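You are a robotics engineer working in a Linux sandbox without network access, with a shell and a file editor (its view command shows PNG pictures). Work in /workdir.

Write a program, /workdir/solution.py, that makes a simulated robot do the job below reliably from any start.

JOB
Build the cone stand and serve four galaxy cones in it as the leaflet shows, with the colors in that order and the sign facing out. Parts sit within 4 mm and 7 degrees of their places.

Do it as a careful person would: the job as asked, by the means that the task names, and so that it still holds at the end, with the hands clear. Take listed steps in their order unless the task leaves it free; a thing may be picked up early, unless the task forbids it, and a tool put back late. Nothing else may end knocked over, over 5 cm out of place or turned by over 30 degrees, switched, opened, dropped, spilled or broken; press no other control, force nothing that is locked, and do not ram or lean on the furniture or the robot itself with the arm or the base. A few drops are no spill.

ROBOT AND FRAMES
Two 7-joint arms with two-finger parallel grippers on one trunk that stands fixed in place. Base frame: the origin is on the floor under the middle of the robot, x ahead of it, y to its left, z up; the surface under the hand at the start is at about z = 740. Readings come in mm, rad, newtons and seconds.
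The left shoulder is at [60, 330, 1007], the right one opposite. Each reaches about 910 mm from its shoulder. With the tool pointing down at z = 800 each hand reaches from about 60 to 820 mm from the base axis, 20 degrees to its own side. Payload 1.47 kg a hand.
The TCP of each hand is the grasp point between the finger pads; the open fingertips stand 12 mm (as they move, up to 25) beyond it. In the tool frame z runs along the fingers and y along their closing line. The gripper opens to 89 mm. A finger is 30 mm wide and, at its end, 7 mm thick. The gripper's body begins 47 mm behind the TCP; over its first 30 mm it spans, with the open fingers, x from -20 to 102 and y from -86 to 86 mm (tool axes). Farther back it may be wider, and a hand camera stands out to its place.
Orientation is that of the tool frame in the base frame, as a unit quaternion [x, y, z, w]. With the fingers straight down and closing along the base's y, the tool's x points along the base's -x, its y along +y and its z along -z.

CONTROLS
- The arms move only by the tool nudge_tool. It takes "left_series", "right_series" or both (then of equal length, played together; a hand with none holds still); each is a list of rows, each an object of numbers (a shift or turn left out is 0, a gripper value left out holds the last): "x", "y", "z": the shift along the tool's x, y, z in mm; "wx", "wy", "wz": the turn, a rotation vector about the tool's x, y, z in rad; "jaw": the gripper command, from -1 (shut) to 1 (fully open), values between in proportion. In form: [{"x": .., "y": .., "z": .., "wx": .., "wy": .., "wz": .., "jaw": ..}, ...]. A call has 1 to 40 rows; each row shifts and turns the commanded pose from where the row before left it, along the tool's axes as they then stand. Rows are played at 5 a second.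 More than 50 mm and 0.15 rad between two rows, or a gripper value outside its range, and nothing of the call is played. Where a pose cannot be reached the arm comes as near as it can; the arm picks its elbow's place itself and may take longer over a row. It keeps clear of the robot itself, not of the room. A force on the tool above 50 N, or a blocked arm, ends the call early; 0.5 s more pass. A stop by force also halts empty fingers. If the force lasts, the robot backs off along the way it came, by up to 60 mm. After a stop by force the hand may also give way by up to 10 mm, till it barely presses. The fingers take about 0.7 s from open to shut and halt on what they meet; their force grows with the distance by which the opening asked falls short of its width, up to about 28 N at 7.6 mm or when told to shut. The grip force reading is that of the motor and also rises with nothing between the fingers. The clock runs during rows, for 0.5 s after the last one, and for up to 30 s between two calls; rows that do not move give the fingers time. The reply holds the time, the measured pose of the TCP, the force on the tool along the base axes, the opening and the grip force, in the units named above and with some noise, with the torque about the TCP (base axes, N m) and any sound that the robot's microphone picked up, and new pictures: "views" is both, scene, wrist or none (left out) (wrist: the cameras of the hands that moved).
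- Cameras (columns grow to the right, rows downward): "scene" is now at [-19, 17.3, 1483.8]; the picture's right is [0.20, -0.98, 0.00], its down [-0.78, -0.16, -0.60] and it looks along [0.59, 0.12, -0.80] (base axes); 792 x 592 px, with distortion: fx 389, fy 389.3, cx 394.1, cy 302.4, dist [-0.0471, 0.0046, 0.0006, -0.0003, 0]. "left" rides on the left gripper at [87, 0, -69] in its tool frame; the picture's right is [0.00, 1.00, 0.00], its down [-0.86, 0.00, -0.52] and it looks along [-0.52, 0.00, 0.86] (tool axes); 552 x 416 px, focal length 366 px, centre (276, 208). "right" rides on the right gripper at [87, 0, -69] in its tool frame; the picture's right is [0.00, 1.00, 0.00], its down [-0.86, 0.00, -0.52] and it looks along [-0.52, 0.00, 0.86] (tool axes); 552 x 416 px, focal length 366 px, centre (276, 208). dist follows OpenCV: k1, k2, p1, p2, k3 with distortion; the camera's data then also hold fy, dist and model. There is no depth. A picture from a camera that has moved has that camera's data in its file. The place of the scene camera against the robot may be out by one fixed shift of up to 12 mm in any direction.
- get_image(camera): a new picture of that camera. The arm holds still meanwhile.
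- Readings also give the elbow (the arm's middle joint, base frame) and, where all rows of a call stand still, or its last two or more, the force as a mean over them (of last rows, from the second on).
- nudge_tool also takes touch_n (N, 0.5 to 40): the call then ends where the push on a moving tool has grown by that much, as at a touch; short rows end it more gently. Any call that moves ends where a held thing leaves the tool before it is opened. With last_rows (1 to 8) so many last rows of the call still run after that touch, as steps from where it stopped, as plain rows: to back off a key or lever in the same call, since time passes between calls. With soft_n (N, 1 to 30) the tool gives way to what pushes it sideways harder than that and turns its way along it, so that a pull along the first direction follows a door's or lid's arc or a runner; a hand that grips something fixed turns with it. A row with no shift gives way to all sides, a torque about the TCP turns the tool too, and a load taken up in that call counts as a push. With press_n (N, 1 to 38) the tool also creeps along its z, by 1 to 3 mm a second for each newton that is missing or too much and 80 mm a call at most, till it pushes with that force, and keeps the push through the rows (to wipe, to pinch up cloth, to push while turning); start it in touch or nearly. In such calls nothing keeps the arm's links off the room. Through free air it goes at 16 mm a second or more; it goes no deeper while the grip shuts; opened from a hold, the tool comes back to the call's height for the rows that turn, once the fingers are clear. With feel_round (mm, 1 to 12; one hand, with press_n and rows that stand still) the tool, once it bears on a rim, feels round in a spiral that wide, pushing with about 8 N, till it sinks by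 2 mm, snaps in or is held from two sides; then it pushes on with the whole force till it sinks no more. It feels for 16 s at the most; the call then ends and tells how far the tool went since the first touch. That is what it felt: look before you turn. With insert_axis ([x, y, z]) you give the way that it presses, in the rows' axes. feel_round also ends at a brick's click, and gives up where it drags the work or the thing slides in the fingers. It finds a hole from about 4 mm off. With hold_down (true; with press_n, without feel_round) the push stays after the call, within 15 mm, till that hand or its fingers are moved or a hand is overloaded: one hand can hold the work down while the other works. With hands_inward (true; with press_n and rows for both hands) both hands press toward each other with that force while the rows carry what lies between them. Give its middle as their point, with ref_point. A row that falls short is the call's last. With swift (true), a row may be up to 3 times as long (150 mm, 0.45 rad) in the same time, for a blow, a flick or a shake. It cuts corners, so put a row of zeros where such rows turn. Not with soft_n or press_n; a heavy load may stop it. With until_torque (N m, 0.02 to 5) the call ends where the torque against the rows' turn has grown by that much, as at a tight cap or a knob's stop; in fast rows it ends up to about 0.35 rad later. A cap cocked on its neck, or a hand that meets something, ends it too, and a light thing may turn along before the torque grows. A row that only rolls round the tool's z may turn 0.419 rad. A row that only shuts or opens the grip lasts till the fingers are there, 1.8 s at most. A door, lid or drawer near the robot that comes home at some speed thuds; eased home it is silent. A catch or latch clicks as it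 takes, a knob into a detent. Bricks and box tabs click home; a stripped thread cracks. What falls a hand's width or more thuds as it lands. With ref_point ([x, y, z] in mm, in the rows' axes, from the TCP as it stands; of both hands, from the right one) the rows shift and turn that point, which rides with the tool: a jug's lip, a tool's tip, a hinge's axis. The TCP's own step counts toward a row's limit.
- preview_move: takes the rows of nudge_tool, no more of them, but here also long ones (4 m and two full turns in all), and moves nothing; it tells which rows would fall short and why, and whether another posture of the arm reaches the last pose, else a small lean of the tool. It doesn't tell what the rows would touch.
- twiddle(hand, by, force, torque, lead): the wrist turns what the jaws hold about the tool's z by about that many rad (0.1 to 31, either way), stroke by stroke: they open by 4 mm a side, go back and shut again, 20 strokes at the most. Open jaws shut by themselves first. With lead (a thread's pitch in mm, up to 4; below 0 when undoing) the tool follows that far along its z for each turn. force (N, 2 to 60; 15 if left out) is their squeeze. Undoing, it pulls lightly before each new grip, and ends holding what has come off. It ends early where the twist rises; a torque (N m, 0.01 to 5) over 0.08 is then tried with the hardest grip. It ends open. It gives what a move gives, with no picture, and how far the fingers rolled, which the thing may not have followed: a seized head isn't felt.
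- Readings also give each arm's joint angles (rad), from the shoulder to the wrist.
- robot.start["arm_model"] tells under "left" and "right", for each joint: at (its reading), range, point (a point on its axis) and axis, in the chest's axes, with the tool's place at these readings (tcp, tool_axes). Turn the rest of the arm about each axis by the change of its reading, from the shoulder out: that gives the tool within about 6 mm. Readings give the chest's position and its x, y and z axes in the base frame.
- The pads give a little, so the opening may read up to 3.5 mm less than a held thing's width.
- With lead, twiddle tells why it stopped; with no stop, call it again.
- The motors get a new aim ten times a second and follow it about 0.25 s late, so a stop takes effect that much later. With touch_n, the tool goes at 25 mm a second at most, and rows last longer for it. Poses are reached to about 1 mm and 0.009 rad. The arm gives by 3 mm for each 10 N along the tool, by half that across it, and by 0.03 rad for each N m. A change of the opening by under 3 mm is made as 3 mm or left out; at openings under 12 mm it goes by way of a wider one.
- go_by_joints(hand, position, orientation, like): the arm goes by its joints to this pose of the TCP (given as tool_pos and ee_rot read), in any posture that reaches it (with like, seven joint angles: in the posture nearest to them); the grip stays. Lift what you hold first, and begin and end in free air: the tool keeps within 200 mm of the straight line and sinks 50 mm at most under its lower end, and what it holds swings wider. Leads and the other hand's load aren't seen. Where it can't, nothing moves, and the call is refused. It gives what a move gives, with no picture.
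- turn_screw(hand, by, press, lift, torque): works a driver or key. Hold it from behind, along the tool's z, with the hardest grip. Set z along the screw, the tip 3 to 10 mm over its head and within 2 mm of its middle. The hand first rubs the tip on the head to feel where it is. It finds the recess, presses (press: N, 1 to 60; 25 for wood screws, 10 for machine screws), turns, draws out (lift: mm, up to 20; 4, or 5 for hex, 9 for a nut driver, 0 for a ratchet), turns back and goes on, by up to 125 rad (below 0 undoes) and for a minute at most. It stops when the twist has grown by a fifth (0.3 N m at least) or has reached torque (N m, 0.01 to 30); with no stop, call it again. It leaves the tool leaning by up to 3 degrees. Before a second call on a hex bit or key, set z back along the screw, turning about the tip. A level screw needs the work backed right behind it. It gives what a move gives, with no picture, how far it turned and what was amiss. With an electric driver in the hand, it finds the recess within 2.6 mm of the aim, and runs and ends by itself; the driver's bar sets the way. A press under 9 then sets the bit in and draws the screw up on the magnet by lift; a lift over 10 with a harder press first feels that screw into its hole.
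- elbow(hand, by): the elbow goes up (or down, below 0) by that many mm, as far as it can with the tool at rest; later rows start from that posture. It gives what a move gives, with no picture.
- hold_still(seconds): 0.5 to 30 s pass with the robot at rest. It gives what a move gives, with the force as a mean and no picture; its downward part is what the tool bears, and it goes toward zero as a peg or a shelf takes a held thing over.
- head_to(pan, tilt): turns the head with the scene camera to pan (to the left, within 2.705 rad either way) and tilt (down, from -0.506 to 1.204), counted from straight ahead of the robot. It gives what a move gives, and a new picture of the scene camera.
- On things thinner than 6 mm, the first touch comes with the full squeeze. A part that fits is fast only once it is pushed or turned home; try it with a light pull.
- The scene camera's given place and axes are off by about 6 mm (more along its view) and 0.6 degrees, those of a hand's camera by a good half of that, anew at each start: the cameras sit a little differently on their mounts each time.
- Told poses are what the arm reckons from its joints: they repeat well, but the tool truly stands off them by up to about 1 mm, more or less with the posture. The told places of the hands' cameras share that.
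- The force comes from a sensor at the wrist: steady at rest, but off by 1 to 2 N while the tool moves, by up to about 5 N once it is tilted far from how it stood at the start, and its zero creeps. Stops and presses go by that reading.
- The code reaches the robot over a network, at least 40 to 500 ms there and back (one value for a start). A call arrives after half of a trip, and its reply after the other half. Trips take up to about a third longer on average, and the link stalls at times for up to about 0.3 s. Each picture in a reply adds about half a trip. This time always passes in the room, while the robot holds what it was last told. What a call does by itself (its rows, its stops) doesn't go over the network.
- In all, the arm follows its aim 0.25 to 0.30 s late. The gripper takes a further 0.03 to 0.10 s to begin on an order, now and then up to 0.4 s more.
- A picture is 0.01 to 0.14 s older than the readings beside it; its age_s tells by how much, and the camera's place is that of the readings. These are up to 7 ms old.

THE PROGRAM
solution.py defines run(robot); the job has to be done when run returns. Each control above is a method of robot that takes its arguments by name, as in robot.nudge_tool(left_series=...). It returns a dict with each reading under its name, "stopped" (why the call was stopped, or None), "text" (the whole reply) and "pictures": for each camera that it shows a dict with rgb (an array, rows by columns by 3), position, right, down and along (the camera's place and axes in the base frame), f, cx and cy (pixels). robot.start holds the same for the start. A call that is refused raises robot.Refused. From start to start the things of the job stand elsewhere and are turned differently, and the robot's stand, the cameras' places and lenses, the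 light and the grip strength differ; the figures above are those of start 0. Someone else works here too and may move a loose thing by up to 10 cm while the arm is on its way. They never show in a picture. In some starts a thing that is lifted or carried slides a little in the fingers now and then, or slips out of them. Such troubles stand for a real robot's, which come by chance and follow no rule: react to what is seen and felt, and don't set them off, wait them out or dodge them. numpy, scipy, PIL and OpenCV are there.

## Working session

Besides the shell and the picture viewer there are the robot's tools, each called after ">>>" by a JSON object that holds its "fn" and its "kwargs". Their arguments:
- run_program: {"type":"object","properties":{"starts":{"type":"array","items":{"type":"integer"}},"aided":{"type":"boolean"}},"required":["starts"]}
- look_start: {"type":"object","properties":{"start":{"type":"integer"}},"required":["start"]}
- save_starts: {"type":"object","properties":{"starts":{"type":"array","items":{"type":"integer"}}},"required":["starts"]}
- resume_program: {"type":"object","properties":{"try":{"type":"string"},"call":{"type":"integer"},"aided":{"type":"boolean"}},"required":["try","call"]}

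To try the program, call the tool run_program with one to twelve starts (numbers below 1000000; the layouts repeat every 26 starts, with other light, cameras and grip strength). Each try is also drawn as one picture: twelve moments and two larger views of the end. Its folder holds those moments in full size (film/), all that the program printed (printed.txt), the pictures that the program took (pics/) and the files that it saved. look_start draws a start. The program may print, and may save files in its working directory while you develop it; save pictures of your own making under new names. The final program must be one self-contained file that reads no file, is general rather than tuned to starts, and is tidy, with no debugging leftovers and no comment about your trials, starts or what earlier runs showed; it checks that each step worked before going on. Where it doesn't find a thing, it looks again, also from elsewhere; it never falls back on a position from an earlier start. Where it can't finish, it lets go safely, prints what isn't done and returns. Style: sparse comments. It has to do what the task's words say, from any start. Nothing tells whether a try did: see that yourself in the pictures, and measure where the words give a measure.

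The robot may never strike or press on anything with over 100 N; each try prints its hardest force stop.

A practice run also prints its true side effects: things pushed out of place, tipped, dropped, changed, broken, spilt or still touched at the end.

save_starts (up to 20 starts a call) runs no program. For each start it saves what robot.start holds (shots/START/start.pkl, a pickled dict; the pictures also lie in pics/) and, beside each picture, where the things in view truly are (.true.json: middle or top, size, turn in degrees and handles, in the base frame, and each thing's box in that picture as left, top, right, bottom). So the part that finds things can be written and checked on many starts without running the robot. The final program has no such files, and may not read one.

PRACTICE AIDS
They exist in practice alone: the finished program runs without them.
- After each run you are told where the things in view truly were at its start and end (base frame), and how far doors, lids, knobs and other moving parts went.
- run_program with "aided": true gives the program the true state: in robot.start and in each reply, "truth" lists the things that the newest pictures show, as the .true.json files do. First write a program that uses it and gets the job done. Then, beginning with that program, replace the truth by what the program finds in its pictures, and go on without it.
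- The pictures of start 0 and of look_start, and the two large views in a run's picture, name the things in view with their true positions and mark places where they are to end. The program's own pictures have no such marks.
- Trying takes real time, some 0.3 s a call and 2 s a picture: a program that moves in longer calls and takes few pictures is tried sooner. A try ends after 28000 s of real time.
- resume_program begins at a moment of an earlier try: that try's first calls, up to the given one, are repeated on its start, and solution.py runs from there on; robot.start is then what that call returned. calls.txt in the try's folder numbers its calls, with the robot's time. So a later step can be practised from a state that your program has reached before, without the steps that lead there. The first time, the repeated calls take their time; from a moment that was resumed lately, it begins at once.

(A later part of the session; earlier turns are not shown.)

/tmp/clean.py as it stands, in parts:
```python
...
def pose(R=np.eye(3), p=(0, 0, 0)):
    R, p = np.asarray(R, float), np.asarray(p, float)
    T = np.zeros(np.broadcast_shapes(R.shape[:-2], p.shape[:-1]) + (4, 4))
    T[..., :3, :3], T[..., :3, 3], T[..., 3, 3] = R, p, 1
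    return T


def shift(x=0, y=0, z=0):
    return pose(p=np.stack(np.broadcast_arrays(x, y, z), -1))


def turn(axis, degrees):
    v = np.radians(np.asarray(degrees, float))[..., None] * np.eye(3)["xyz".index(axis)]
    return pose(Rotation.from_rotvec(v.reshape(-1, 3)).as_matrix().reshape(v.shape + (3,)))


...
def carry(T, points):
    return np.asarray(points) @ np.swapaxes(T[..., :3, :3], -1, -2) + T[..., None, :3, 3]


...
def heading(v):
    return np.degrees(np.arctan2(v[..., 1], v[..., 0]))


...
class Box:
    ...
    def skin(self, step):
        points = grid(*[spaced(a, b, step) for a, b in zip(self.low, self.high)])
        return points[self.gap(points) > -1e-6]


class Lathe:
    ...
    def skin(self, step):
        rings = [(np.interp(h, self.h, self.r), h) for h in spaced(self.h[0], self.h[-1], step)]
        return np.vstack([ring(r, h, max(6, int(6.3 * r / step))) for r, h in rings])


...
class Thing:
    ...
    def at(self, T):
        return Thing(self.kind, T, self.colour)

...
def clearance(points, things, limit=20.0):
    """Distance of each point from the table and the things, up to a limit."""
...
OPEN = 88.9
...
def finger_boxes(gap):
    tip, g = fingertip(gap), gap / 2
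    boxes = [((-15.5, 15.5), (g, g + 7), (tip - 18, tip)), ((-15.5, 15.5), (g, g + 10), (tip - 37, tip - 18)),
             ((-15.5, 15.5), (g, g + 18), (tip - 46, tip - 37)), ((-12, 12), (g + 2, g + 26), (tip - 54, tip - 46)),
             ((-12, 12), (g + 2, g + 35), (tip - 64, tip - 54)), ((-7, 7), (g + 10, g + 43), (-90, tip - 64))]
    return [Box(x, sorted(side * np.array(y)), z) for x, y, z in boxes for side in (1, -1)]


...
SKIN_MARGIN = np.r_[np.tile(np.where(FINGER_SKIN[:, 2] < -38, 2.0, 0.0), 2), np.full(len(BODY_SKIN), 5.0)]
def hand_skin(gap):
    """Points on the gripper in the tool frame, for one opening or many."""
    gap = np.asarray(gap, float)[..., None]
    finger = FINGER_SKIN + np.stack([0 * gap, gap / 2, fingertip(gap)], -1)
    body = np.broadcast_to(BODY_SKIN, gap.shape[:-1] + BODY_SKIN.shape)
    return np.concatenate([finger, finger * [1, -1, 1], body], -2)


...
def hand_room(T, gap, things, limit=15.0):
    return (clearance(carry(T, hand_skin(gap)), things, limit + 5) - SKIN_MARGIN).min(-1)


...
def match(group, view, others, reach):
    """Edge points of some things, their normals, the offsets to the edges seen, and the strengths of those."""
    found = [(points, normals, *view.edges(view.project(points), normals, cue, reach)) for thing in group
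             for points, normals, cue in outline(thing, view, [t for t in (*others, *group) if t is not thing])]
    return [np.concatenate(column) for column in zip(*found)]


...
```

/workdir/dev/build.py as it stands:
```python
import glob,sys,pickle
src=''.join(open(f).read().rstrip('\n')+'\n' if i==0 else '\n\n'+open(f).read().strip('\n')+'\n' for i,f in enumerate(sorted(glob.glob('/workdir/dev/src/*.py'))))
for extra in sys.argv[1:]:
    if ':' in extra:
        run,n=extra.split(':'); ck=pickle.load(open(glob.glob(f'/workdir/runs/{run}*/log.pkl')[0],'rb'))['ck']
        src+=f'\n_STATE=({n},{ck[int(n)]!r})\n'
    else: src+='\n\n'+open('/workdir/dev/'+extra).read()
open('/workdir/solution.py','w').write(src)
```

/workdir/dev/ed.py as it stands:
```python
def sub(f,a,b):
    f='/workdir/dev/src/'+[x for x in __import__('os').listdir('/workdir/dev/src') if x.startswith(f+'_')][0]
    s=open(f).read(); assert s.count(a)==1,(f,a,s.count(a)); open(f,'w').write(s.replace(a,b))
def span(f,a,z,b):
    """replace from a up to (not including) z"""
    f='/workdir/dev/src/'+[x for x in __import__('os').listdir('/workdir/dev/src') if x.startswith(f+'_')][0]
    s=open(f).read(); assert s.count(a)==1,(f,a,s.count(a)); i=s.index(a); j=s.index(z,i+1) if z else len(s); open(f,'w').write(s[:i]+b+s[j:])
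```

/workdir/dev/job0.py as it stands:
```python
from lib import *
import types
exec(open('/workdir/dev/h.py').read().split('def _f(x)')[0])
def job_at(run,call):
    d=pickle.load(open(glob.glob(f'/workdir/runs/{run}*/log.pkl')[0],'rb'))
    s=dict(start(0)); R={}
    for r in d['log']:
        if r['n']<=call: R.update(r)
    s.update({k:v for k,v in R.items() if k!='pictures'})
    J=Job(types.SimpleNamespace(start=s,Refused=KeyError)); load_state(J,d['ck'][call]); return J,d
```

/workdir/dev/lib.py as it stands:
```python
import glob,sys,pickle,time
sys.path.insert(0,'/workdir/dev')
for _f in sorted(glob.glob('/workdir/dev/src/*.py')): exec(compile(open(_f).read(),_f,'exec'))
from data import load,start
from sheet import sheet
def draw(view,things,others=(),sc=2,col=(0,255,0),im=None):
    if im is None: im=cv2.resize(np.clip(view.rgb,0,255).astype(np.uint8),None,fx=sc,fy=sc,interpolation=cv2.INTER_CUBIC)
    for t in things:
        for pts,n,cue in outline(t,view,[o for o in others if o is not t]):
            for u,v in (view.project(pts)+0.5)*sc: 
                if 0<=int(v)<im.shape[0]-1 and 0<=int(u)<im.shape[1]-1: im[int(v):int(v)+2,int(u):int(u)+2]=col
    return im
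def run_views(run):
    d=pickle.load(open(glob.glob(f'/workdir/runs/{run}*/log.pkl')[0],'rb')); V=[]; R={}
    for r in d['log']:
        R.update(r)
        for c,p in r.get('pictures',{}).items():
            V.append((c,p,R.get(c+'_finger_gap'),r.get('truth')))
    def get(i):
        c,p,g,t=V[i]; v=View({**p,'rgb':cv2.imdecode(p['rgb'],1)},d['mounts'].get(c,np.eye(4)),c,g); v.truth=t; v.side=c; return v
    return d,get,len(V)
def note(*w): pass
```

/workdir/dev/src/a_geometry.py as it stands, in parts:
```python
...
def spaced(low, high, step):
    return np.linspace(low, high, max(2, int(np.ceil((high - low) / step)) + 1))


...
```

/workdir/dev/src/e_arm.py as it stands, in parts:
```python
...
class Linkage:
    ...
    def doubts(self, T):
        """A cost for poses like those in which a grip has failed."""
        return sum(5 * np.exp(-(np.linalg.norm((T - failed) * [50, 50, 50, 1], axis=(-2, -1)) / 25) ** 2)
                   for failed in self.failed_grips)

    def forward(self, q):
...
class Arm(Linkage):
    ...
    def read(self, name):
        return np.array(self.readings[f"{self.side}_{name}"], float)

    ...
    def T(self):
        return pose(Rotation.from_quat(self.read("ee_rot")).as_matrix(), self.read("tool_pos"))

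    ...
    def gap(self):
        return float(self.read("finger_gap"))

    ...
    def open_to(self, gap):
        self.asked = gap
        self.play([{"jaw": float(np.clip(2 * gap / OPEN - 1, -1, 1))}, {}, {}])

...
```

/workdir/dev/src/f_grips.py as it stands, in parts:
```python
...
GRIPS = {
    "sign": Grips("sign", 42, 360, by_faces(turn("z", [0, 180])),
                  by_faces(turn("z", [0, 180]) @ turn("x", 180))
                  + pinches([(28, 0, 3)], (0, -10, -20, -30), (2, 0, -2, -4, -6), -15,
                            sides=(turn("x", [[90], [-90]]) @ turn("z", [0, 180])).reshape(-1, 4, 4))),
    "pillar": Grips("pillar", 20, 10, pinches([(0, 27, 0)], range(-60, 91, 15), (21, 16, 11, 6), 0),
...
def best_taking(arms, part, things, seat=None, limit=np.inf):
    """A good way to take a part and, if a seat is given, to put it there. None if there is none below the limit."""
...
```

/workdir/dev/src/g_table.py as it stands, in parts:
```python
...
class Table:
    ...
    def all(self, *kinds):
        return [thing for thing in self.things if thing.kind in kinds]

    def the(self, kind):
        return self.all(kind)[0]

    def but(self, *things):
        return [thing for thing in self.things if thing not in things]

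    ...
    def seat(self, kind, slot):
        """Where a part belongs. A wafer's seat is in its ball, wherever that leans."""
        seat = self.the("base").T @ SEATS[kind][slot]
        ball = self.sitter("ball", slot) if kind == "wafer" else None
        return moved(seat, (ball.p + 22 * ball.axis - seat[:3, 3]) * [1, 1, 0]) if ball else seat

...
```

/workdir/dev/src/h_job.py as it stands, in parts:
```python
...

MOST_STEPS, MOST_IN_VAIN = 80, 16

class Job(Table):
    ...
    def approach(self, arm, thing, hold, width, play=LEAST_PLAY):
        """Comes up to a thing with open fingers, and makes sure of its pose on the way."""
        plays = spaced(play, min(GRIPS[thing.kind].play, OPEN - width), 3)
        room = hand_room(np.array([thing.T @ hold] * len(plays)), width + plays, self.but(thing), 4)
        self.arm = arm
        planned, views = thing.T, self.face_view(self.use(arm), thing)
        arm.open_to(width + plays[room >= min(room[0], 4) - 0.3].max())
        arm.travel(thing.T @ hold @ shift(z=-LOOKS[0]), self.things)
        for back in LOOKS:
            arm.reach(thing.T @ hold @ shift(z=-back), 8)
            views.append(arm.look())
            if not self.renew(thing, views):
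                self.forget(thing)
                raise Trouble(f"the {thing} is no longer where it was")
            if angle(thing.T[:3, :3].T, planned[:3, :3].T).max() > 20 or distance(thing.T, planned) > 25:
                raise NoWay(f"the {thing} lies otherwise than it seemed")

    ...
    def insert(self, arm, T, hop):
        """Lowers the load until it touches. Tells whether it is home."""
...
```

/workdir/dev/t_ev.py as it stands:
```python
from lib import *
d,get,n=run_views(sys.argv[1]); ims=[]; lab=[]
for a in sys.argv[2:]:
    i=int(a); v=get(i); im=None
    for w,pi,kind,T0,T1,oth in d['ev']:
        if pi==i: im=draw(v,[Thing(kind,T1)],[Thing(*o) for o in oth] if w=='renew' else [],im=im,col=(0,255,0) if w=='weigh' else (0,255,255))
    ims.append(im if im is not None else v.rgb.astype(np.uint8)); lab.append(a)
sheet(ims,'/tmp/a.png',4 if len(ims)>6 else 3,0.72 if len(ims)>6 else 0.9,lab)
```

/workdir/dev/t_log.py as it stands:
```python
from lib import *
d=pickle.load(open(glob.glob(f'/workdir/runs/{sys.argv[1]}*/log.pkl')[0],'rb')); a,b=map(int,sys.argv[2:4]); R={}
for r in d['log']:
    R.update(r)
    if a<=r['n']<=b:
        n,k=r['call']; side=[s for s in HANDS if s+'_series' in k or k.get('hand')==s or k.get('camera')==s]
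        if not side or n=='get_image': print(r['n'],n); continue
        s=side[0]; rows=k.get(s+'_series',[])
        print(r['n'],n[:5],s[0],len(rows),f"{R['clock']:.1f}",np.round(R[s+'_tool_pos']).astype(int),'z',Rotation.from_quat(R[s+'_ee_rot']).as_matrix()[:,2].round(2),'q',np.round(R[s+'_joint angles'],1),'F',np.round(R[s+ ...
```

>>> {"fn": "run_program", "kwargs": {"starts": [327,330,335,389,341], "aided": true}}

```text
start 327: the program ran to its end; ended at 1319 s after 847 calls; force stops 0; side effects: none; picture: runs/050_start327/film.png
truly, at the start (base frame, mm): cone stand base middle [615.0, 127.0, 749.0], turned -95.0 degrees; galaxy sign middle [808.0, -228.0, 772.0], turned -84.0 degrees; stand pillar middle [701.0, -354.0, 751.0], turned 4.0 degrees; stand pillar middle [418.0, -40.0, 782.0], turned 83.0 degrees; holed rail middle [651.0, 371.0, 764.0], turned 0.0 degrees; waffle cone middle [454.0, 476.0, 754.0], turned -161.0 degrees; blue ice cream ball middle [534.0, -221.0, 771.0], turned 76.0 degrees; wafer roll middle [632.0, -279.0, 783.0], turned -84.0 degrees; waffle cone middle [411.0, 141.0, 754.0], turned -159.0 degrees; pink ice cream ball middle [360.0, -21.0, 762.0], turned -86.0 degrees; wafer roll middle [668.0, -276.0, 783.0], turned -84.0 degrees; waffle cone middle [380.0, 318.0, 754.0], turned -118.0 degrees; black ice cream ball middle [742.0, -179.0, 771.0], turned 56.0 degrees; wafer roll middle [703.0, -272.0, 783.0], turned -84.0 degrees; waffle cone middle [549.0, 540.0, 754.0], turned 91.0 degrees; purple ice cream ball middle [923.0, -190.0, 762.0], turned -162.0 degrees
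truly, at the end (base frame, mm): cone stand base middle [615.0, 127.0, 749.0], turned -95.0 degrees; galaxy sign middle [573.0, 131.0, 774.0], turned -95.0 degrees; stand pillar middle [616.0, -21.0, 791.0], turned -26.0 degrees; stand pillar middle [642.0, 274.0, 791.0], turned 128.0 degrees; holed rail middle [629.0, 127.0, 828.0], turned -95.0 degrees; waffle cone middle [625.0, 94.0, 805.0], turned 2.0 degrees; blue ice cream ball middle [641.0, 228.0, 877.0], turned 91.0 degrees; wafer roll middle [641.0, 228.0, 912.0], turned 16.0 degrees; waffle cone middle [633.0, 161.0, 806.0], turned 130.0 degrees; pink ice cream ball middle [636.0, 164.0, 877.0], turned 12.0 degrees; wafer roll middle [636.0, 165.0, 912.0], turned 15.0 degrees; waffle cone middle [638.0, 228.0, 805.0], turned 104.0 degrees; black ice cream ball middle [626.0, 96.0, 877.0], turned 36.0 degrees; wafer roll middle [626.0, 97.0, 912.0], turned -60.0 degrees; waffle cone middle [619.0, 26.0, 805.0], turned 152.0 degrees; purple ice cream ball middle [619.0, 28.0, 877.0], turned -19.0 degrees
The stand is built and the four cones are served.

start 330: the program ran to its end; ended at 1223 s after 779 calls; force stops 0; side effects: none; picture: runs/050_start330/film.png
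truly, at the start (base frame, mm): cone stand base middle [472.0, 106.0, 749.0], turned -14.0 degrees; galaxy sign middle [847.0, -215.0, 772.0], turned -90.0 degrees; stand pillar middle [515.0, -39.0, 782.0], turned -133.0 degrees; stand pillar middle [746.0, -171.0, 791.0], turned 104.0 degrees; holed rail middle [701.0, 371.0, 764.0], turned 0.0 degrees; waffle cone middle [466.0, 433.0, 754.0], turned -179.0 degrees; blue ice cream ball middle [544.0, -296.0, 766.0], turned -8.0 degrees; wafer roll middle [666.0, -248.0, 783.0], turned -90.0 degrees; waffle cone middle [917.0, 455.0, 754.0], turned 4.0 degrees; pink ice cream ball middle [689.0, -64.0, 762.0], turned -54.0 degrees; wafer roll middle [702.0, -248.0, 783.0], turned -90.0 degrees; waffle cone middle [840.0, 541.0, 754.0], turned -79.0 degrees; black ice cream ball middle [746.0, -311.0, 762.0], turned -94.0 degrees; wafer roll middle [738.0, -248.0, 783.0], turned -90.0 degrees; waffle cone middle [812.0, 470.0, 803.0], turned -90.0 degrees; purple ice cream ball middle [359.0, -97.0, 762.0], turned 4.0 degrees
truly, at the end (base frame, mm): cone stand base middle [472.0, 106.0, 749.0], turned -14.0 degrees; galaxy sign middle [462.0, 66.0, 774.0], turned -14.0 degrees; stand pillar middle [332.0, 156.0, 791.0], turned -108.0 degrees; stand pillar middle [618.0, 83.0, 791.0], turned 130.0 degrees; holed rail middle [475.0, 120.0, 828.0], turned -14.0 degrees; waffle cone middle [376.0, 145.0, 806.0], turned -131.0 degrees; blue ice cream ball middle [374.0, 145.0, 877.0], turned 126.0 degrees; wafer roll middle [372.0, 144.0, 912.0], turned -45.0 degrees; waffle cone middle [573.0, 94.0, 805.0], turned 32.0 degrees; pink ice cream ball middle [443.0, 129.0, 877.0], turned 32.0 degrees; wafer roll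 middle [443.0, 130.0, 912.0], turned -50.0 degrees; waffle cone middle [508.0, 112.0, 805.0], turned 61.0 degrees; black ice cream ball middle [506.0, 113.0, 877.0], turned 97.0 degrees; wafer roll middle [505.0, 113.0, 912.0], turned -50.0 degrees; waffle cone middle [442.0, 128.0, 805.0], turned -158.0 degrees; purple ice cream ball middle [571.0, 93.0, 877.0], turned -51.0 degrees
The stand is built and the four cones are served.

start 335: the program ran to its end; ended at 1357 s after 851 calls; force stops 0; side effects: none; picture: runs/050_start335/film.png
truly, at the start (base frame, mm): cone stand base middle [633.0, 163.0, 749.0], turned -101.0 degrees; galaxy sign middle [819.0, -183.0, 772.0], turned -89.0 degrees; stand pillar middle [389.0, -129.0, 782.0], turned -107.0 degrees; stand pillar middle [458.0, -183.0, 751.0], turned 92.0 degrees; holed rail middle [651.0, 421.0, 764.0], turned 0.0 degrees; waffle cone middle [363.0, 372.0, 754.0], turned 106.0 degrees; blue ice cream ball middle [460.0, -82.0, 762.0], turned 60.0 degrees; wafer roll middle [639.0, -219.0, 783.0], turned -89.0 degrees; waffle cone middle [412.0, 226.0, 754.0], turned -5.0 degrees; pink ice cream ball middle [492.0, 101.0, 762.0], turned -106.0 degrees; wafer roll middle [675.0, -219.0, 783.0], turned -89.0 degrees; waffle cone middle [806.0, 594.0, 757.0], turned 140.0 degrees; black ice cream ball middle [757.0, -129.0, 771.0], turned 51.0 degrees; wafer roll middle [711.0, -218.0, 783.0], turned -89.0 degrees; waffle cone middle [661.0, 591.0, 761.0], turned -167.0 degrees; purple ice cream ball middle [609.0, -165.0, 771.0], turned 108.0 degrees
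truly, at the end (base frame, mm): cone stand base middle [633.0, 163.0, 749.0], turned -101.0 degrees; galaxy sign middle [592.0, 171.0, 774.0], turned -101.0 degrees; stand pillar middle [675.0, 306.0, 791.0], turned -59.0 degrees; stand pillar middle [618.0, 15.0, 791.0], turned 31.0 degrees; holed rail middle [648.0, 161.0, 828.0], turned -101.0 degrees; waffle cone middle [668.0, 261.0, 806.0], turned 91.0 degrees; blue ice cream ball middle [670.0, 264.0, 877.0], turned 159.0 degrees; wafer roll middle [632.0, 57.0, 912.0], turned 76.0 degrees; waffle cone middle [654.0, 194.0, 806.0], turned 80.0 degrees; pink ice cream ball middle [654.0, 197.0, 877.0], turned -6.0 degrees; wafer roll middle [672.0, 264.0, 912.0], turned -103.0 degrees; waffle cone middle [628.0, 60.0, 805.0], turned 146.0 degrees; black ice cream ball middle [640.0, 127.0, 877.0], turned 30.0 degrees; wafer roll middle [653.0, 198.0, 912.0], turned -129.0 degrees; waffle cone middle [640.0, 127.0, 805.0], turned 114.0 degrees; purple ice cream ball middle [630.0, 58.0, 877.0], turned 46.0 degrees
the wafer is no longer in the right hand
The stand is built and the four cones are served.

start 389: the program ran to its end; ended at 1872 s after 1006 calls; force stops 0; side effects: none; picture: runs/050_start389/film.png
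truly, at the start (base frame, mm): cone stand base middle [621.0, 285.0, 749.0], turned 173.0 degrees; galaxy sign middle [847.0, -65.0, 772.0], turned -90.0 degrees; stand pillar middle [456.0, 132.0, 782.0], turned -48.0 degrees; stand pillar middle [705.0, 170.0, 782.0], turned 168.0 degrees; holed rail middle [630.0, 456.0, 764.0], turned -4.0 degrees; waffle cone middle [499.0, 656.0, 754.0], turned 88.0 degrees; blue ice cream ball middle [584.0, 151.0, 762.0], turned 169.0 degrees; wafer roll middle [666.0, -98.0, 783.0], turned -90.0 degrees; waffle cone middle [429.0, 573.0, 761.0], turned -94.0 degrees; pink ice cream ball middle [518.0, 62.0, 762.0], turned -101.0 degrees; wafer roll middle [702.0, -98.0, 783.0], turned -90.0 degrees; waffle cone middle [808.0, 607.0, 754.0], turned -152.0 degrees; black ice cream ball middle [742.0, 103.0, 762.0], turned 128.0 degrees; wafer roll middle [738.0, -98.0, 783.0], turned -90.0 degrees; waffle cone middle [717.0, 626.0, 754.0], turned -132.0 degrees; purple ice cream ball middle [737.0, -161.0, 762.0], turned -174.0 degrees
truly, at the end (base frame, mm): cone stand base middle [621.0, 285.0, 749.0], turned 173.0 degrees; galaxy sign middle [626.0, 327.0, 774.0], turned 174.0 degrees; stand pillar middle [472.0, 289.0, 791.0], turned 34.0 degrees; stand pillar middle [766.0, 255.0, 791.0], turned -124.0 degrees; holed rail middle [620.0, 272.0, 828.0], turned -7.0 degrees; waffle cone middle [654.0, 268.0, 806.0], turned 131.0 degrees; blue ice cream ball middle [724.0, 257.0, 877.0], turned 43.0 degrees; wafer roll middle [725.0, 255.0, 912.0], turned -86.0 degrees; waffle cone middle [722.0, 259.0, 806.0], turned 36.0 degrees; pink ice cream ball middle [658.0, 269.0, 877.0], turned 50.0 degrees; wafer roll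 middle [660.0, 270.0, 912.0], turned -101.0 degrees; waffle cone middle [518.0, 284.0, 806.0], turned -172.0 degrees; black ice cream ball middle [589.0, 278.0, 877.0], turned 86.0 degrees; wafer roll middle [589.0, 280.0, 912.0], turned -96.0 degrees; waffle cone middle [587.0, 276.0, 806.0], turned -81.0 degrees; purple ice cream ball middle [516.0, 288.0, 877.0], turned 179.0 degrees
the left hand fell short by 5 mm
the pillar is no longer in the left hand
The stand is built and the four cones are served.

start 341: the program ran to its end; ended at 698 s after 344 calls; force stops 0; side effects: none; picture: runs/050_start341/film.png
truly, at the start (base frame, mm): cone stand base middle [467.0, 156.0, 749.0], turned 153.0 degrees; galaxy sign middle [797.0, -115.0, 772.0], turned -90.0 degrees; stand pillar middle [702.0, -209.0, 782.0], turned 55.0 degrees; stand pillar middle [683.0, 152.0, 782.0], turned 85.0 degrees; holed rail middle [651.0, 471.0, 764.0], turned 0.0 degrees; waffle cone middle [581.0, 330.0, 754.0], turned 90.0 degrees; blue ice cream ball middle [645.0, -77.0, 771.0], turned -124.0 degrees; wafer roll middle [616.0, -148.0, 783.0], turned -90.0 degrees; waffle cone middle [378.0, 550.0, 754.0], turned -8.0 degrees; pink ice cream ball middle [345.0, -50.0, 762.0], turned 94.0 degrees; wafer roll middle [652.0, -148.0, 783.0], turned -90.0 degrees; waffle cone middle [881.0, 496.0, 754.0], turned 21.0 degrees; black ice cream ball middle [702.0, 56.0, 762.0], turned -72.0 degrees; wafer roll middle [688.0, -148.0, 783.0], turned -90.0 degrees; waffle cone middle [717.0, 645.0, 757.0], turned -145.0 degrees; purple ice cream ball middle [431.0, -128.0, 762.0], turned 60.0 degrees
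truly, at the end (base frame, mm): cone stand base middle [467.0, 156.0, 749.0], turned 153.0 degrees; galaxy sign middle [487.0, 193.0, 774.0], turned 153.0 degrees; stand pillar middle [702.0, -209.0, 782.0], turned 55.0 degrees; stand pillar middle [635.0, 48.0, 751.0], turned 153.0 degrees; holed rail middle [651.0, 471.0, 764.0], turned 0.0 degrees; waffle cone middle [581.0, 330.0, 754.0], turned 90.0 degrees; blue ice cream ball middle [645.0, -77.0, 771.0], turned -123.0 degrees; wafer roll middle [616.0, -148.0, 783.0], turned -90.0 degrees; waffle cone middle [378.0, 550.0, 754.0], turned -8.0 degrees; pink ice cream ball middle [345.0, -50.0, 762.0], turned 94.0 degrees; wafer roll middle [652.0, -148.0, 783.0], turned -90.0 degrees; waffle cone middle [881.0, 496.0, 754.0], turned 21.0 degrees; black ice cream ball middle [681.0, 142.0, 762.0], turned -70.0 degrees; wafer roll middle [688.0, -148.0, 783.0], turned -90.0 degrees; waffle cone middle [717.0, 645.0, 757.0], turned -145.0 degrees; purple ice cream ball middle [431.0, -128.0, 762.0], turned 60.0 degrees
the pillar is no longer in the left hand
the left hand was stopped: stopped in row 10 (left hand): the force on the tool changed by as much as was asked; the commanded pose now lies on the row's line, as far along as the tool got
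the left hand was stopped: stopped in row 1 (left hand): the force on the tool changed by as much as was asked; the commanded pose now lies on the row's line, as far along as the tool got
the right hand was stopped: stopped in row 9 (right hand): the force on the tool changed by as much as was asked; the commanded pose now lies on the row's line, as far along as the tool got
the left hand was stopped: stopped in row 10 (left hand): the force on the tool changed by as much as was asked; the commanded pose now lies on the row's line, as far along as the tool got
the left hand was stopped: stopped in row 2 (left hand): the force on the tool changed by as much as was asked; the commanded pose now lies on the row's line, as far along as the tool got
the right hand was stopped: stopped in row 9 (right hand): the force on the tool changed by as much as was asked; the commanded pose now lies on the row's line, as far along as the tool got
the left hand was stopped: stopped in row 9 (left hand): the force on the tool changed by as much as was asked; the commanded pose now lies on the row's line, as far along as the tool got
The job is not finished: too much has gone wrong.
Not in place: pillar 1, pillar 2, rail 1, cone 1, cone 2, cone 3, cone 4, ball 1, ball 2, ball 3, ball 4, wafer 1, wafer 2, wafer 3, wafer 4
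```

```bash
cd /workdir/dev; grep -v "still\|step" ../runs/050_start341/notes.txt | sed -n '20,110p' | cut -c1-170
```

```text
[76 p21 140s] leaflet ['blue', 'pink', 'black', 'purple'] 0.50
[76 p21 140s] plan sign@[797, -115, 772] 0 True 8.99 right 6.00
[89 p23 206s] renew sign [797.3, -115.2, 772.9] d[-0.0, -0.1, 0.5] 0.7deg 0.96 err[0.3, -0.2, 0.9] tilt0.2/0
[94 p24 212s] renew sign [797.1, -115.2, 773.0] d[-0.1, -0.0, 0.1] 0.1deg 0.96 err[0.1, -0.2, 1.0] tilt0.2/0
[98 p24 219s] gripped sign@[797, -115, 773] 21.20 0 5.90 6.00
[104 p26 226s] weigh sign [794.3, -114.5, 840.4] d[-0.1, 0.1, 0.4] 0.6deg 0.79 err[0.3, 0.5, 2.4] tilt6.3/6
[108 p27 239s] weigh sign [487.3, 192.3, 809.1] d[-0.0, -0.1, 0.5] 2.7deg 0.86 err[0.3, -0.7, 4.1] tilt3.0/2
[108 p27 239s] stand base [468.7, 155.4, 749.3] d[1.0, -0.2, 0.0] 0.0deg 0.81 208 err[1.7, -0.6, 0.3] tilt0.0/0
[113 p27 246s] insert sign [0.0, 0.0] 5.83 True [-0.4, 0.4, 0.3]
[124 p30 264s] renew sign [487.3, 193.1, 774.9] d[-0.6, 0.3, -5.6] 0.6deg 0.99 err[0.3, 0.1, 0.9] tilt0.1/0
[124 p30 264s] plan pillar@[683, 152, 783] 0 True 0.47 left 21.95
[132 p31 284s] renew pillar [683.2, 151.4, 782.1] d[0.4, -0.5, -1.0] 0.1deg 0.98 err[0.2, -0.6, 0.1] tilt0.1/0
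[137 p32 290s] renew pillar [683.3, 151.2, 782.5] d[0.0, -0.2, 0.4] 0.1deg 0.89 err[0.3, -0.8, 0.5] tilt0.0/0
[141 p32 297s] gripped pillar@[683, 151, 783] 21.90 0 21.40 21.95
[148 p34 307s] trouble the pillar is no longer in the left hand
[158 p37 323s] check cone [582.0, 330.5, 756.4] d[0.2, 1.1, 1.6] 2.1deg 0.92 err[1.0, 0.5, 2.4] tilt76.6/78
[158 p37 323s] tumble pillar [635.1, 46.8, 751.1] d[0.0, 0.0, -0.0] 0.0deg 0.89 err[0.1, -1.2, 0.1] tilt90.0/90
[158 p37 323s] tumble pillar [633.9, -131.6, 765.9] d[-0.7, 0.2, 6.9] 31.9deg 0.49 err?
[158 p37 323s] tumble pillar [635.0, 46.8, 751.6] d[-10.8, -21.6, -29.5] 89.6deg 0.90 err[0.0, -1.2, 0.6] tilt89.3/90
[158 p37 323s] seek pillar@[635, 47, 751]^[0.45, 0.89, -0.0] 0.25 3.00 0.89
[158 p37 323s] plan pillar@[635, 47, 751]^[0.45, 0.89, -0.0] 0 True 12.44 left 21.95
[165 p38 355s] renew pillar [634.9, 47.3, 751.2] d[-0.1, 0.5, 0.1] 0.3deg 0.82 err[-0.1, -0.7, 0.2] tilt89.8/90
[170 p39 361s] renew pillar [635.4, 47.9, 751.5] d[0.5, 0.6, 0.3] 0.4deg 0.84 err[0.4, -0.1, 0.5] tilt89.3/90
[173 p39 369s] trouble the left hand was stopped: stopped in row 10 (left hand): the force on the tool changed by as much as was asked; the commanded pose now lies on the
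[183 p42 386s] plan pillar@[635, 47, 751]^[0.45, 0.89, 0.0] 0 True 12.05 left 21.95
[190 p43 396s] renew pillar [634.9, 46.7, 751.2] d[-0.1, -0.1, -0.1] 0.0deg 0.81 err[-0.1, -1.3, 0.2] tilt89.9/90
[195 p44 402s] renew pillar [635.0, 46.9, 751.1] d[0.1, 0.2, -0.1] 0.3deg 0.79 err[0.0, -1.1, 0.1] tilt90.1/90
[199 p44 410s] trouble the left hand was stopped: stopped in row 1 (left hand): the force on the tool changed by as much as was asked; the commanded pose now lies on the 
[209 p47 430s] check leaflet [769.7, 205.4, 740.0] d[-0.0, 3.1, 0.0] 0.0deg 0.96
[209 p47 430s] check black ball [702.5, 54.9, 762.4] d[-0.0, 0.0, -0.0] 0.2deg 0.00 err?
[209 p47 430s] check cone [581.2, 328.5, 755.6] d[-0.8, -1.9, -0.8] 1.3deg 0.95 err[0.2, -1.5, 1.6] tilt77.5/78
[209 p47 430s] tumble ball [680.6, 140.9, 762.6] d[-0.0, -0.0, -0.0] 0.0deg 0.92
[209 p47 430s] tumble ball [498.6, 124.9, 877.1] d[4.5, -4.1, 1.2] 96.9deg 0.01
[209 p47 430s] tumble ball [539.5, 106.0, 881.4] d[-13.2, 10.0, -0.7] 103.5deg 0.00
[209 p47 430s] seek ball@[681, 141, 763] 0.25 3.00 0.91
[209 p47 430s] plan pillar@[635, 47, 751]^[0.45, 0.89, -0.0] 0 True 12.97 right 21.95
[217 p48 461s] renew pillar [635.1, 48.5, 751.3] d[0.1, 1.7, 0.2] 0.3deg 0.83 err[0.1, 0.5, 0.3] tilt89.8/90
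[222 p49 466s] renew pillar [635.3, 48.9, 751.4] d[0.2, 0.5, 0.2] 0.4deg 0.81 err[0.3, 0.9, 0.4] tilt89.4/90
[225 p49 474s] trouble the right hand was stopped: stopped in row 9 (right hand): the force on the tool changed by as much as was asked; the commanded pose now lies on th
[236 p52 500s] check pillar [635.0, 46.7, 751.2] d[-0.4, -2.2, -0.3] 0.4deg 0.88 err[-0.0, -1.3, 0.2] tilt89.7/90
[236 p52 500s] plan pillar@[635, 47, 751]^[0.45, 0.89, 0.0] 0 True 17.14 left 21.95
[243 p53 510s] renew pillar [634.8, 46.5, 751.3] d[-0.1, -0.2, 0.1] 0.2deg 0.83 err[-0.2, -1.5, 0.3] tilt89.9/90
[248 p54 516s] renew pillar [634.9, 46.2, 751.6] d[0.1, -0.4, 0.3] 0.7deg 0.83 err[-0.1, -1.8, 0.6] tilt90.6/90
[251 p54 523s] trouble the left hand was stopped: stopped in row 10 (left hand): the force on the tool changed by as much as was asked; the commanded pose now lies on the
[261 p57 543s] plan pillar@[635, 47, 751]^[0.45, 0.89, -0.01] 0 True 16.87 left 21.95
[268 p58 553s] renew pillar [634.9, 46.9, 751.2] d[-0.2, 0.1, -0.2] 0.4deg 0.84 err[-0.1, -1.1, 0.2] tilt90.0/90
[273 p59 559s] renew pillar [635.0, 46.9, 751.3] d[0.1, -0.1, 0.2] 0.3deg 0.84 err[0.0, -1.1, 0.3] tilt89.7/90
[277 p59 567s] trouble the left hand was stopped: stopped in row 2 (left hand): the force on the tool changed by as much as was asked; the commanded pose now lies on the 
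[287 p62 584s] check purple ball [431.2, -129.9, 761.5] d[-0.8, -1.0, -2.4] 1.5deg 0.90 err[0.2, -1.9, -0.5] tilt0.7/0
[287 p62 584s] plan pillar@[635, 47, 751]^[0.45, 0.89, -0.0] 0 True 17.87 right 21.95
[295 p63 604s] renew pillar [635.0, 48.5, 751.2] d[-0.0, 1.6, 0.0] 0.4deg 0.84 err[0.0, 0.5, 0.2] tilt89.7/90
[300 p64 610s] renew pillar [635.0, 48.6, 751.3] d[-0.0, 0.0, 0.1] 0.1deg 0.79 err[-0.0, 0.6, 0.3] tilt89.7/90
[303 p64 617s] trouble the right hand was stopped: stopped in row 9 (right hand): the force on the tool changed by as much as was asked; the commanded pose now lies on th
[317 p67 646s] check pillar [635.2, 46.7, 751.2] d[0.2, -1.8, -0.1] 0.2deg 0.88 err[0.2, -1.3, 0.2] tilt89.9/90
[317 p67 646s] plan pillar@[635, 47, 751]^[0.45, 0.89, 0.0] 0 True 22.19 left 21.95
[324 p68 657s] renew pillar [634.9, 46.6, 751.2] d[-0.3, -0.1, -0.0] 0.1deg 0.83 err[-0.1, -1.4, 0.2] tilt90.0/90
[329 p69 663s] renew pillar [635.0, 46.8, 751.2] d[0.2, 0.2, -0.0] 0.1deg 0.80 err[0.0, -1.2, 0.2] tilt90.1/90
[332 p69 670s] trouble the left hand was stopped: stopped in row 9 (left hand): the force on the tool changed by as much as was asked; the commanded pose now lies on the 
cpu 93
```

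```bash
cd /workdir/dev; export OMP_NUM_THREADS=1 OPENBLAS_NUM_THREADS=1; python3 t_log.py 050_start341 170 176 | cut -c1-220; python3 t_log.py 050_start341 195 200 | cut -c1-220; python3 t_log.py 050_start341 222 226 | cut -c1-220; python3 t_ev.py 050_start341 38 39 43 44 48 49
```

```text
170 get_image
171 nudge l 10 364.9 [620  18 774] z [ 0.12  0.24 -0.96] q [ 0.6  0.8 -0.   1.4 -0.3  1.  -1.3] F [1 0 1] g 39.3 stopped in row 10 (left hand): the force on the tool changed
172 nudge l 3 366.4 [620  18 774] z [ 0.12  0.24 -0.96] q [ 0.6  0.8 -0.   1.4 -0.3  1.  -1.3] F [1 0 0] g 30.4 
173 nudge l 7 368.6 [614   7 817] z [ 0.12  0.24 -0.96] q [ 0.6  0.8 -0.   1.4 -0.3  1.1 -1.3] F [ 1 -1  0] g 30.4 
174 nudge l 3 370.5 [615   7 817] z [ 0.12  0.24 -0.96] q [ 0.6  0.8 -0.   1.4 -0.3  1.1 -1.3] F [1 0 0] g 88.8 
175 nudge l 14 374.2 [ 568   55 1026] z [ 0.37 -0.37 -0.86] q [ 0.5  0.  -0.   2.1  0.3  0.6 -0.5] F [-1  1  1] g 88.8 
176 hold_still
195 get_image
196 nudge l 9 404.9 [650  76 774] z [-0.12 -0.23 -0.97] q [ 0.5  0.9 -0.2  1.4  0.5  1.   1.2] F [-1  2  6] g 39.9 
197 nudge l 1 406.2 [650  76 774] z [-0.12 -0.23 -0.97] q [ 0.5  0.9 -0.2  1.3  0.5  1.   1.2] F [0 1 2] g 39.6 stopped in row 1 (left hand): the force on the tool changed 
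198 nudge l 3 408.2 [650  76 775] z [-0.12 -0.23 -0.97] q [ 0.5  0.9 -0.2  1.3  0.5  1.   1.2] F [0 0 3] g 30.4 
199 nudge l 7 410.4 [655  86 817] z [-0.12 -0.23 -0.97] q [ 0.4  0.8 -0.2  1.3  0.5  1.1  1.2] F [0 0 0] g 30.4 
200 nudge l 3 412.5 [655  86 816] z [-0.12 -0.23 -0.97] q [ 0.4  0.8 -0.2  1.3  0.5  1.1  1.2] F [0 0 0] g 88.8 
222 get_image
223 nudge r 9 469.8 [620  19 775] z [ 0.12  0.24 -0.96] q [ 0.6  0.7 -0.   1.6  0.3  0.6  2.3] F [0 0 0] g 39.3 stopped in row 9 (right hand): the force on the tool changed
224 nudge r 3 471.4 [620  19 775] z [ 0.12  0.24 -0.96] q [ 0.6  0.7 -0.   1.6  0.3  0.6  2.3] F [0 1 2] g 30.4 
225 nudge r 7 473.6 [615   8 817] z [ 0.12  0.24 -0.96] q [ 0.6  0.6 -0.1  1.7  0.3  0.6  2.3] F [0 0 0] g 30.0 
226 nudge r 31 480.9 [ 259 -639 1102] z [-0. -0. -1.] q [-0.3 -0.5 -0.6  2.  -0.2  1.5  0.3] F [0 0 0] g 30.0 
```

View /tmp/a.png

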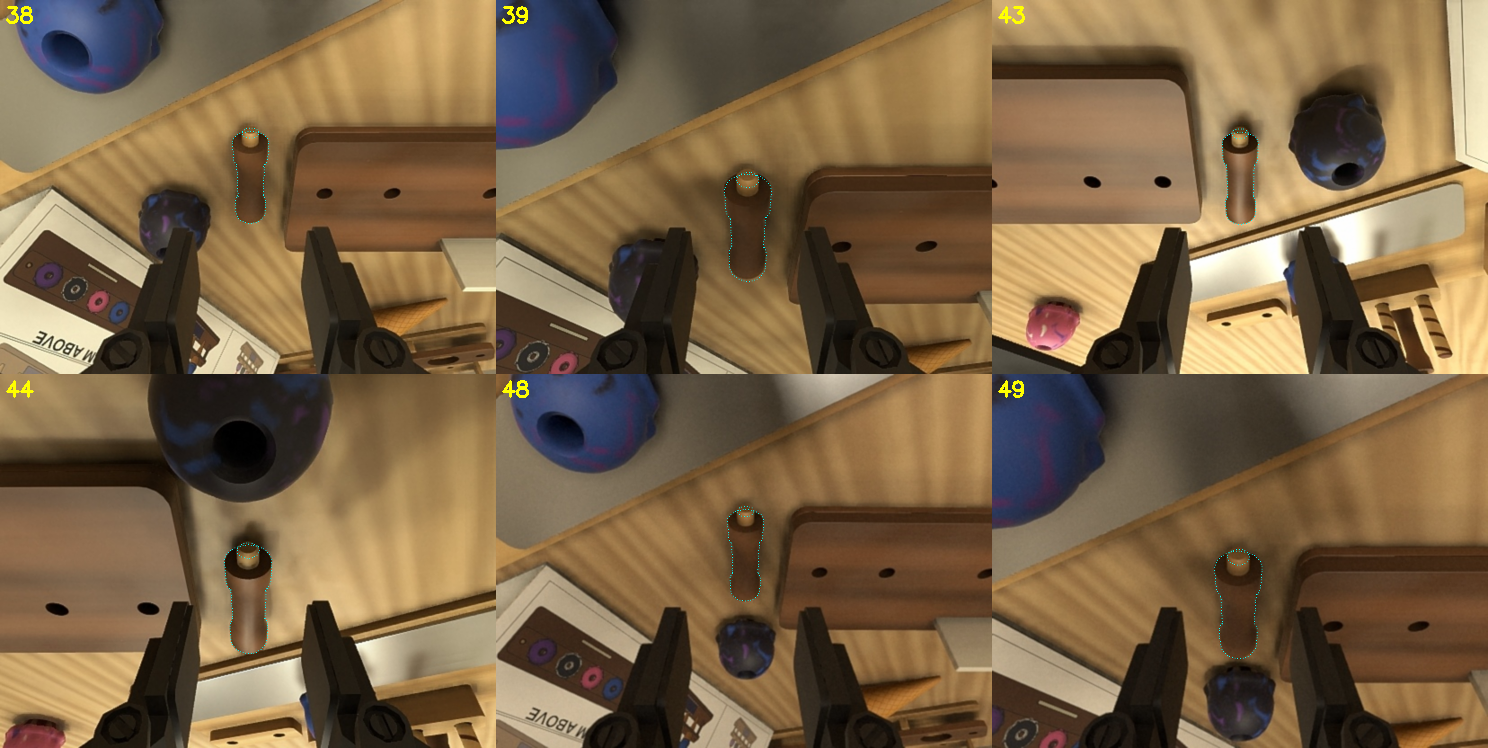

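```bash
cd /workdir/dev; export OMP_NUM_THREADS=1 OPENBLAS_NUM_THREADS=1; cat > /tmp/s4.py <<'EOF'
import sys; sys.path.insert(0,'/workdir/dev')
from job0 import *
J,d=job_at('050_start341',158); R={r['n']:r for r in d['log']}
base=J.the('base'); true=base.at(shift(467,156,749)@turn('z',153)); print(base.p,heading(base.T[:3,0]))
for n,s in ((171,'left'),(196,'left'),(223,'right'),(249,'left'),(301,'right')):
    r=R[n]; T=pose(Rotation.from_quat(r[s+'_ee_rot']).as_matrix(),r[s+'_tool_pos']); g=r[s+'_finger_gap']
    P=carry(T,np.vstack([b.skin(1.0) for b in finger_boxes(g)[:4]]))
    print(n,g,'model',base.gap(P).min().round(1),'true',true.gap(P).min().round(1),'lowest',P[:,2].min().round(1),r[s+'_force'],r[s+'_torque'])
EOF
python3 /tmp/s4.py
```

```text
[467.54260387 155.17169881 749.29599342] 152.87393383293755
171 39.3 model 1.7 true 2.5 lowest 746.5 [0.8, -0.5, 1.2] [0.09, 0.2, 0.06]
196 39.9 model 1.2 true 2.1 lowest 746.8 [-1.1, 1.6, 6.0] [0.08, 0.12, 0.01]
223 39.3 model 0.9 true 1.7 lowest 747.4 [0.0, -0.1, 0.3] [0.03, -0.02, 0.0]
249 39.6 model 1.6 true 2.5 lowest 746.9 [-0.7, 0.4, 1.5] [0.05, -0.03, 0.02]
301 39.3 model 1.5 true 2.3 lowest 747.2 [-0.4, 0.2, -0.1] [-0.02, -0.11, -0.05]
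```

```bash
cd /workdir/dev; export OMP_NUM_THREADS=1 OPENBLAS_NUM_THREADS=1; cat > /tmp/e1.py <<'EOF'
import sys
sys.path.insert(0,'/workdir/dev')
from ed import *
sub('h', '''        plays = spaced(play, min(GRIPS[thing.kind].play, OPEN - width), 3)
        room = hand_room(np.array([thing.T @ hold] * len(plays)), width + plays, self.but(thing), 4)
''', '''        gaps = width + spaced(play, min(GRIPS[thing.kind].play, OPEN - width), 2)
        room = np.minimum(clearance(carry(thing.T @ hold, hand_skin(gaps)), self.but(thing)) - SKIN_MARGIN, 4.5)
''')
sub('h', '''        arm.open_to(width + plays[room >= min(room[0], 4) - 0.3].max())
''', '''        arm.open_to(gaps[(room > room[0] - 0.6).all(1)].max())
''')
sub('e', '''        """A cost for poses like those in which a grip has failed."""
        return sum(5 * np.exp(-(np.linalg.norm((T - failed) * [50, 50, 50, 1], axis=(-2, -1)) / 25) ** 2)
                   for failed in self.failed_grips)
''', '''        """A cost for poses like those in which a grip has failed. Two failures rule a pose out."""
        count = sum(np.exp(-(np.linalg.norm((T - failed) * [50, 50, 50, 1], axis=(-2, -1)) / 25) ** 2)
                    for failed in self.failed_grips)
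        return np.where(count < 1.6, 5 * count, np.inf)
''')
sub('h', "MOST_STEPS, MOST_IN_VAIN = 80, 16", "MOST_STEPS, MOST_IN_VAIN = 100, 26")
EOF
python3 /tmp/e1.py; grep -n "def carry" -A6 src/a_geometry.py; grep -n "def spaced" -A4 src/a_geometry.py; cat > /tmp/s5.py <<'EOF'
import sys; sys.path.insert(0,'/workdir/dev')
from job0 import *
import re
def gaps_of(J,t):
    thing,hold,width,play=t.part,t.spin@t.hold,t.width,t.play
    plays = spaced(play, min(GRIPS[thing.kind].play, OPEN - width), 3)
    room = hand_room(np.array([thing.T @ hold] * len(plays)), width + plays, J.but(thing), 4)
    old=plays[room >= min(room[0], 4) - 0.3].max()
    gaps = width + spaced(play, min(GRIPS[thing.kind].play, OPEN - width), 2)
    room = np.minimum(clearance(carry(thing.T @ hold, hand_skin(gaps)), J.but(thing)) - SKIN_MARGIN, 4.5)
    return old, gaps[(room > room[0] - 0.6).all(1)].max()-width
for run in sys.argv[1:]:
    L=open(glob.glob(f'/workdir/runs/{run}*/notes.txt')[0]).read().splitlines(); out=[]
    for l in L:
        m=re.match(r'\[(\d+) .*plan (?:\w+ )?(\w+)@\[(.*?)\].* (\d) (True|False)',l)
        if not m: continue
        try: J,d=job_at(run,int(m[1]))
        except Exception as e: continue
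        p=np.array(eval(m[3])); part=min(J.all(m[2]),key=lambda t:np.linalg.norm(t.p-p))
        t=best_taking(J.arms,part,J.but(part),J.seat(m[2],int(m[4])) if m[5]=='True' else None)
        if t: o,n=gaps_of(J,t); out.append(f'{m[2]} {o:.0f}>{n:.0f}')
    print(run,', '.join(out),flush=True)
EOF
sed -i 's/J,d=job_at(run,int(m\[1\]))/J,d=job_at(run,int(m[1]))/' /tmp/s5.py; sed -i "s/m=re.match(r'\\\\\[(\\\\d+) \.\*plan/m=re.match(r'\\\\[(\\\\d+) .*plan/" /tmp/s5.py; (timeout 500 python3 /tmp/s5.py 050_start341 050_start335 > /tmp/o1.txt 2>&1 &  timeout 500 python3 /tmp/s5.py 050_start327 > /tmp/o2.txt 2>&1; wait); cat /tmp/o1.txt /tmp/o2.txt
```

```text
64:def carry(T, points):
65-    return np.asarray(points) @ np.swapaxes(T[..., :3, :3], -1, -2) + T[..., None, :3, 3]
66-
67-
68-def moved(T, by):
69-    return pose(p=by) @ T
70-
99:def spaced(low, high, step):
100-    return np.linspace(low, high, max(2, int(np.ceil((high - low) / step)) + 1))
101-
102-
103-def scattered(points, count):
050_start341 sign 30>32, pillar 20>20, pillar 17>12, pillar 17>12, pillar 17>12, pillar 17>12, pillar 17>12, pillar 17>12, pillar 17>12
050_start335 sign 39>38, pillar 20>20, pillar 20>20, rail 16>16, cone 14>14, cone 14>14, cone 14>14, cone 14>14, cone 14>14, ball 16>16, ball 16>16, ball 16>16, ball 16>16, wafer 18>18, wafer 18>18, wafer 18>18, wafer 18>18, wafer 18>18, wafer 18>18
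050_start327 sign 42>42, sign 42>42, pillar 20>20, pillar 20>20, rail 16>16, cone 14>14, cone 14>14, cone 14>14, cone 14>14, ball 16>16, ball 16>16, ball 16>16, ball 11>10, ball 16>16, wafer 18>18, wafer 18>18, wafer 18>18, wafer 18>18
```

```bash
cd /workdir/dev; export OMP_NUM_THREADS=1 OPENBLAS_NUM_THREADS=1; python3 build.py h.py; grep -H "trouble" ../runs/050*/notes.txt | grep -v 341 | cut -c1-160; grep -A12 -B6 "fell short" ../runs/050_start389/notes.txt | cut -c1-150; grep -h "plan.*False\|drag\|shove" ../runs/050_start389/notes.txt | cut -c1-120
```

```text
../runs/050_start335/notes.txt:[627 p119 986s] trouble the wafer is no longer in the right hand
../runs/050_start389/notes.txt:[258 p52 500s] trouble the left hand fell short by 5 mm
../runs/050_start389/notes.txt:[307 p62 587s] trouble the pillar is no longer in the left hand
[237 p48 471s] renew pillar [705.7, 170.4, 781.5] d[0.1, 0.2, -0.6] 0.3deg 0.91 err[0.7, 0.4, -0.5] tilt0.5/0
[242 p49 477s] renew pillar [705.8, 170.3, 782.2] d[0.2, -0.1, 0.8] 0.2deg 0.91 err[0.8, 0.3, 0.2] tilt0.3/0
[246 p49 484s] gripped pillar@[706, 170, 782] 27.90 0 21.70 21.95
[252 p51 492s] still pillar [707.4, 170.5, 848.2] d[0,0,0] 0.0deg 1.0 err[1.4, -0.5, -0.8] tilt0.2/0
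[255 p52 496s] still pillar [768.0, 254.9, 824.0] d[0,0,0] 0.0deg 1.0 err[2.0, -0.1, -1.0] tilt0.5/1
[255 p52 496s] stand base [621.5, 284.9, 749.6] d[0.1, -0.2, 0.0] 0.0deg 0.94 199 err[0.5, -0.1, 0.6] tilt0.2/0
[258 p52 500s] trouble the left hand fell short by 5 mm
[258 p52 500s] step 
[258 p52 500s] rest 1.58
[264 p53 512s] weigh pillar [420.9, -59.2, 799.6] d[-0.4, -0.5, -6.2] 1.4deg 0.68 err[0.9, -0.2, -7.4] tilt1.6/4
[273 p55 527s] renew pillar [420.1, -61.1, 781.4] d[0.4, -1.4, 2.2] 0.5deg 0.93 err[0.1, -0.1, -0.6] tilt0.2/0
[286 p58 548s] check leaflet [819.5, 255.5, 740.0] d[-1.7, -1.2, -0.0] 0.0deg 0.79
[286 p58 548s] check pillar [723.3, 264.1, 763.0] d[-2.8, 1.1, -1.4] 1.7deg 0.43 err[1.3, -2.9, -6.0] tilt61.9/90
[286 p58 548s] step 
[286 p58 548s] plan pillar@[420, -61, 781] 0 True 1.19 left 21.95
[293 p59 565s] renew pillar [420.1, -61.0, 781.5] d[-0.1, 0.0, 0.2] 0.3deg 0.89 err[0.1, -0.0, -0.5] tilt0.5/0
[298 p60 571s] renew pillar [420.2, -61.1, 781.3] d[0.1, -0.1, -0.3] 0.3deg 0.91 err[0.2, -0.1, -0.7] tilt0.2/0
[300 p60 576s] gripped pillar@[420, -61, 781] 27.30 0 21.70 21.95
[306 p62 583s] still pillar [420.7, -59.8, 845.7] d[0,0,0] 0.0deg 1.0 err[0.7, 0.2, -1.3] tilt0.3/1
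[76 p21 141s] drag 80 15.05
[317 p65 608s] plan pillar@[584, 219, 751]^[-0.99, 0.13, 0.0] 0 False 21.33 left 20.73
[423 p83 837s] shove pillar@[726, 263, 764]^[-0.87, 0.14, 0.47] 6.53 [-0.5, -0.9, 0.0] 110 False
```

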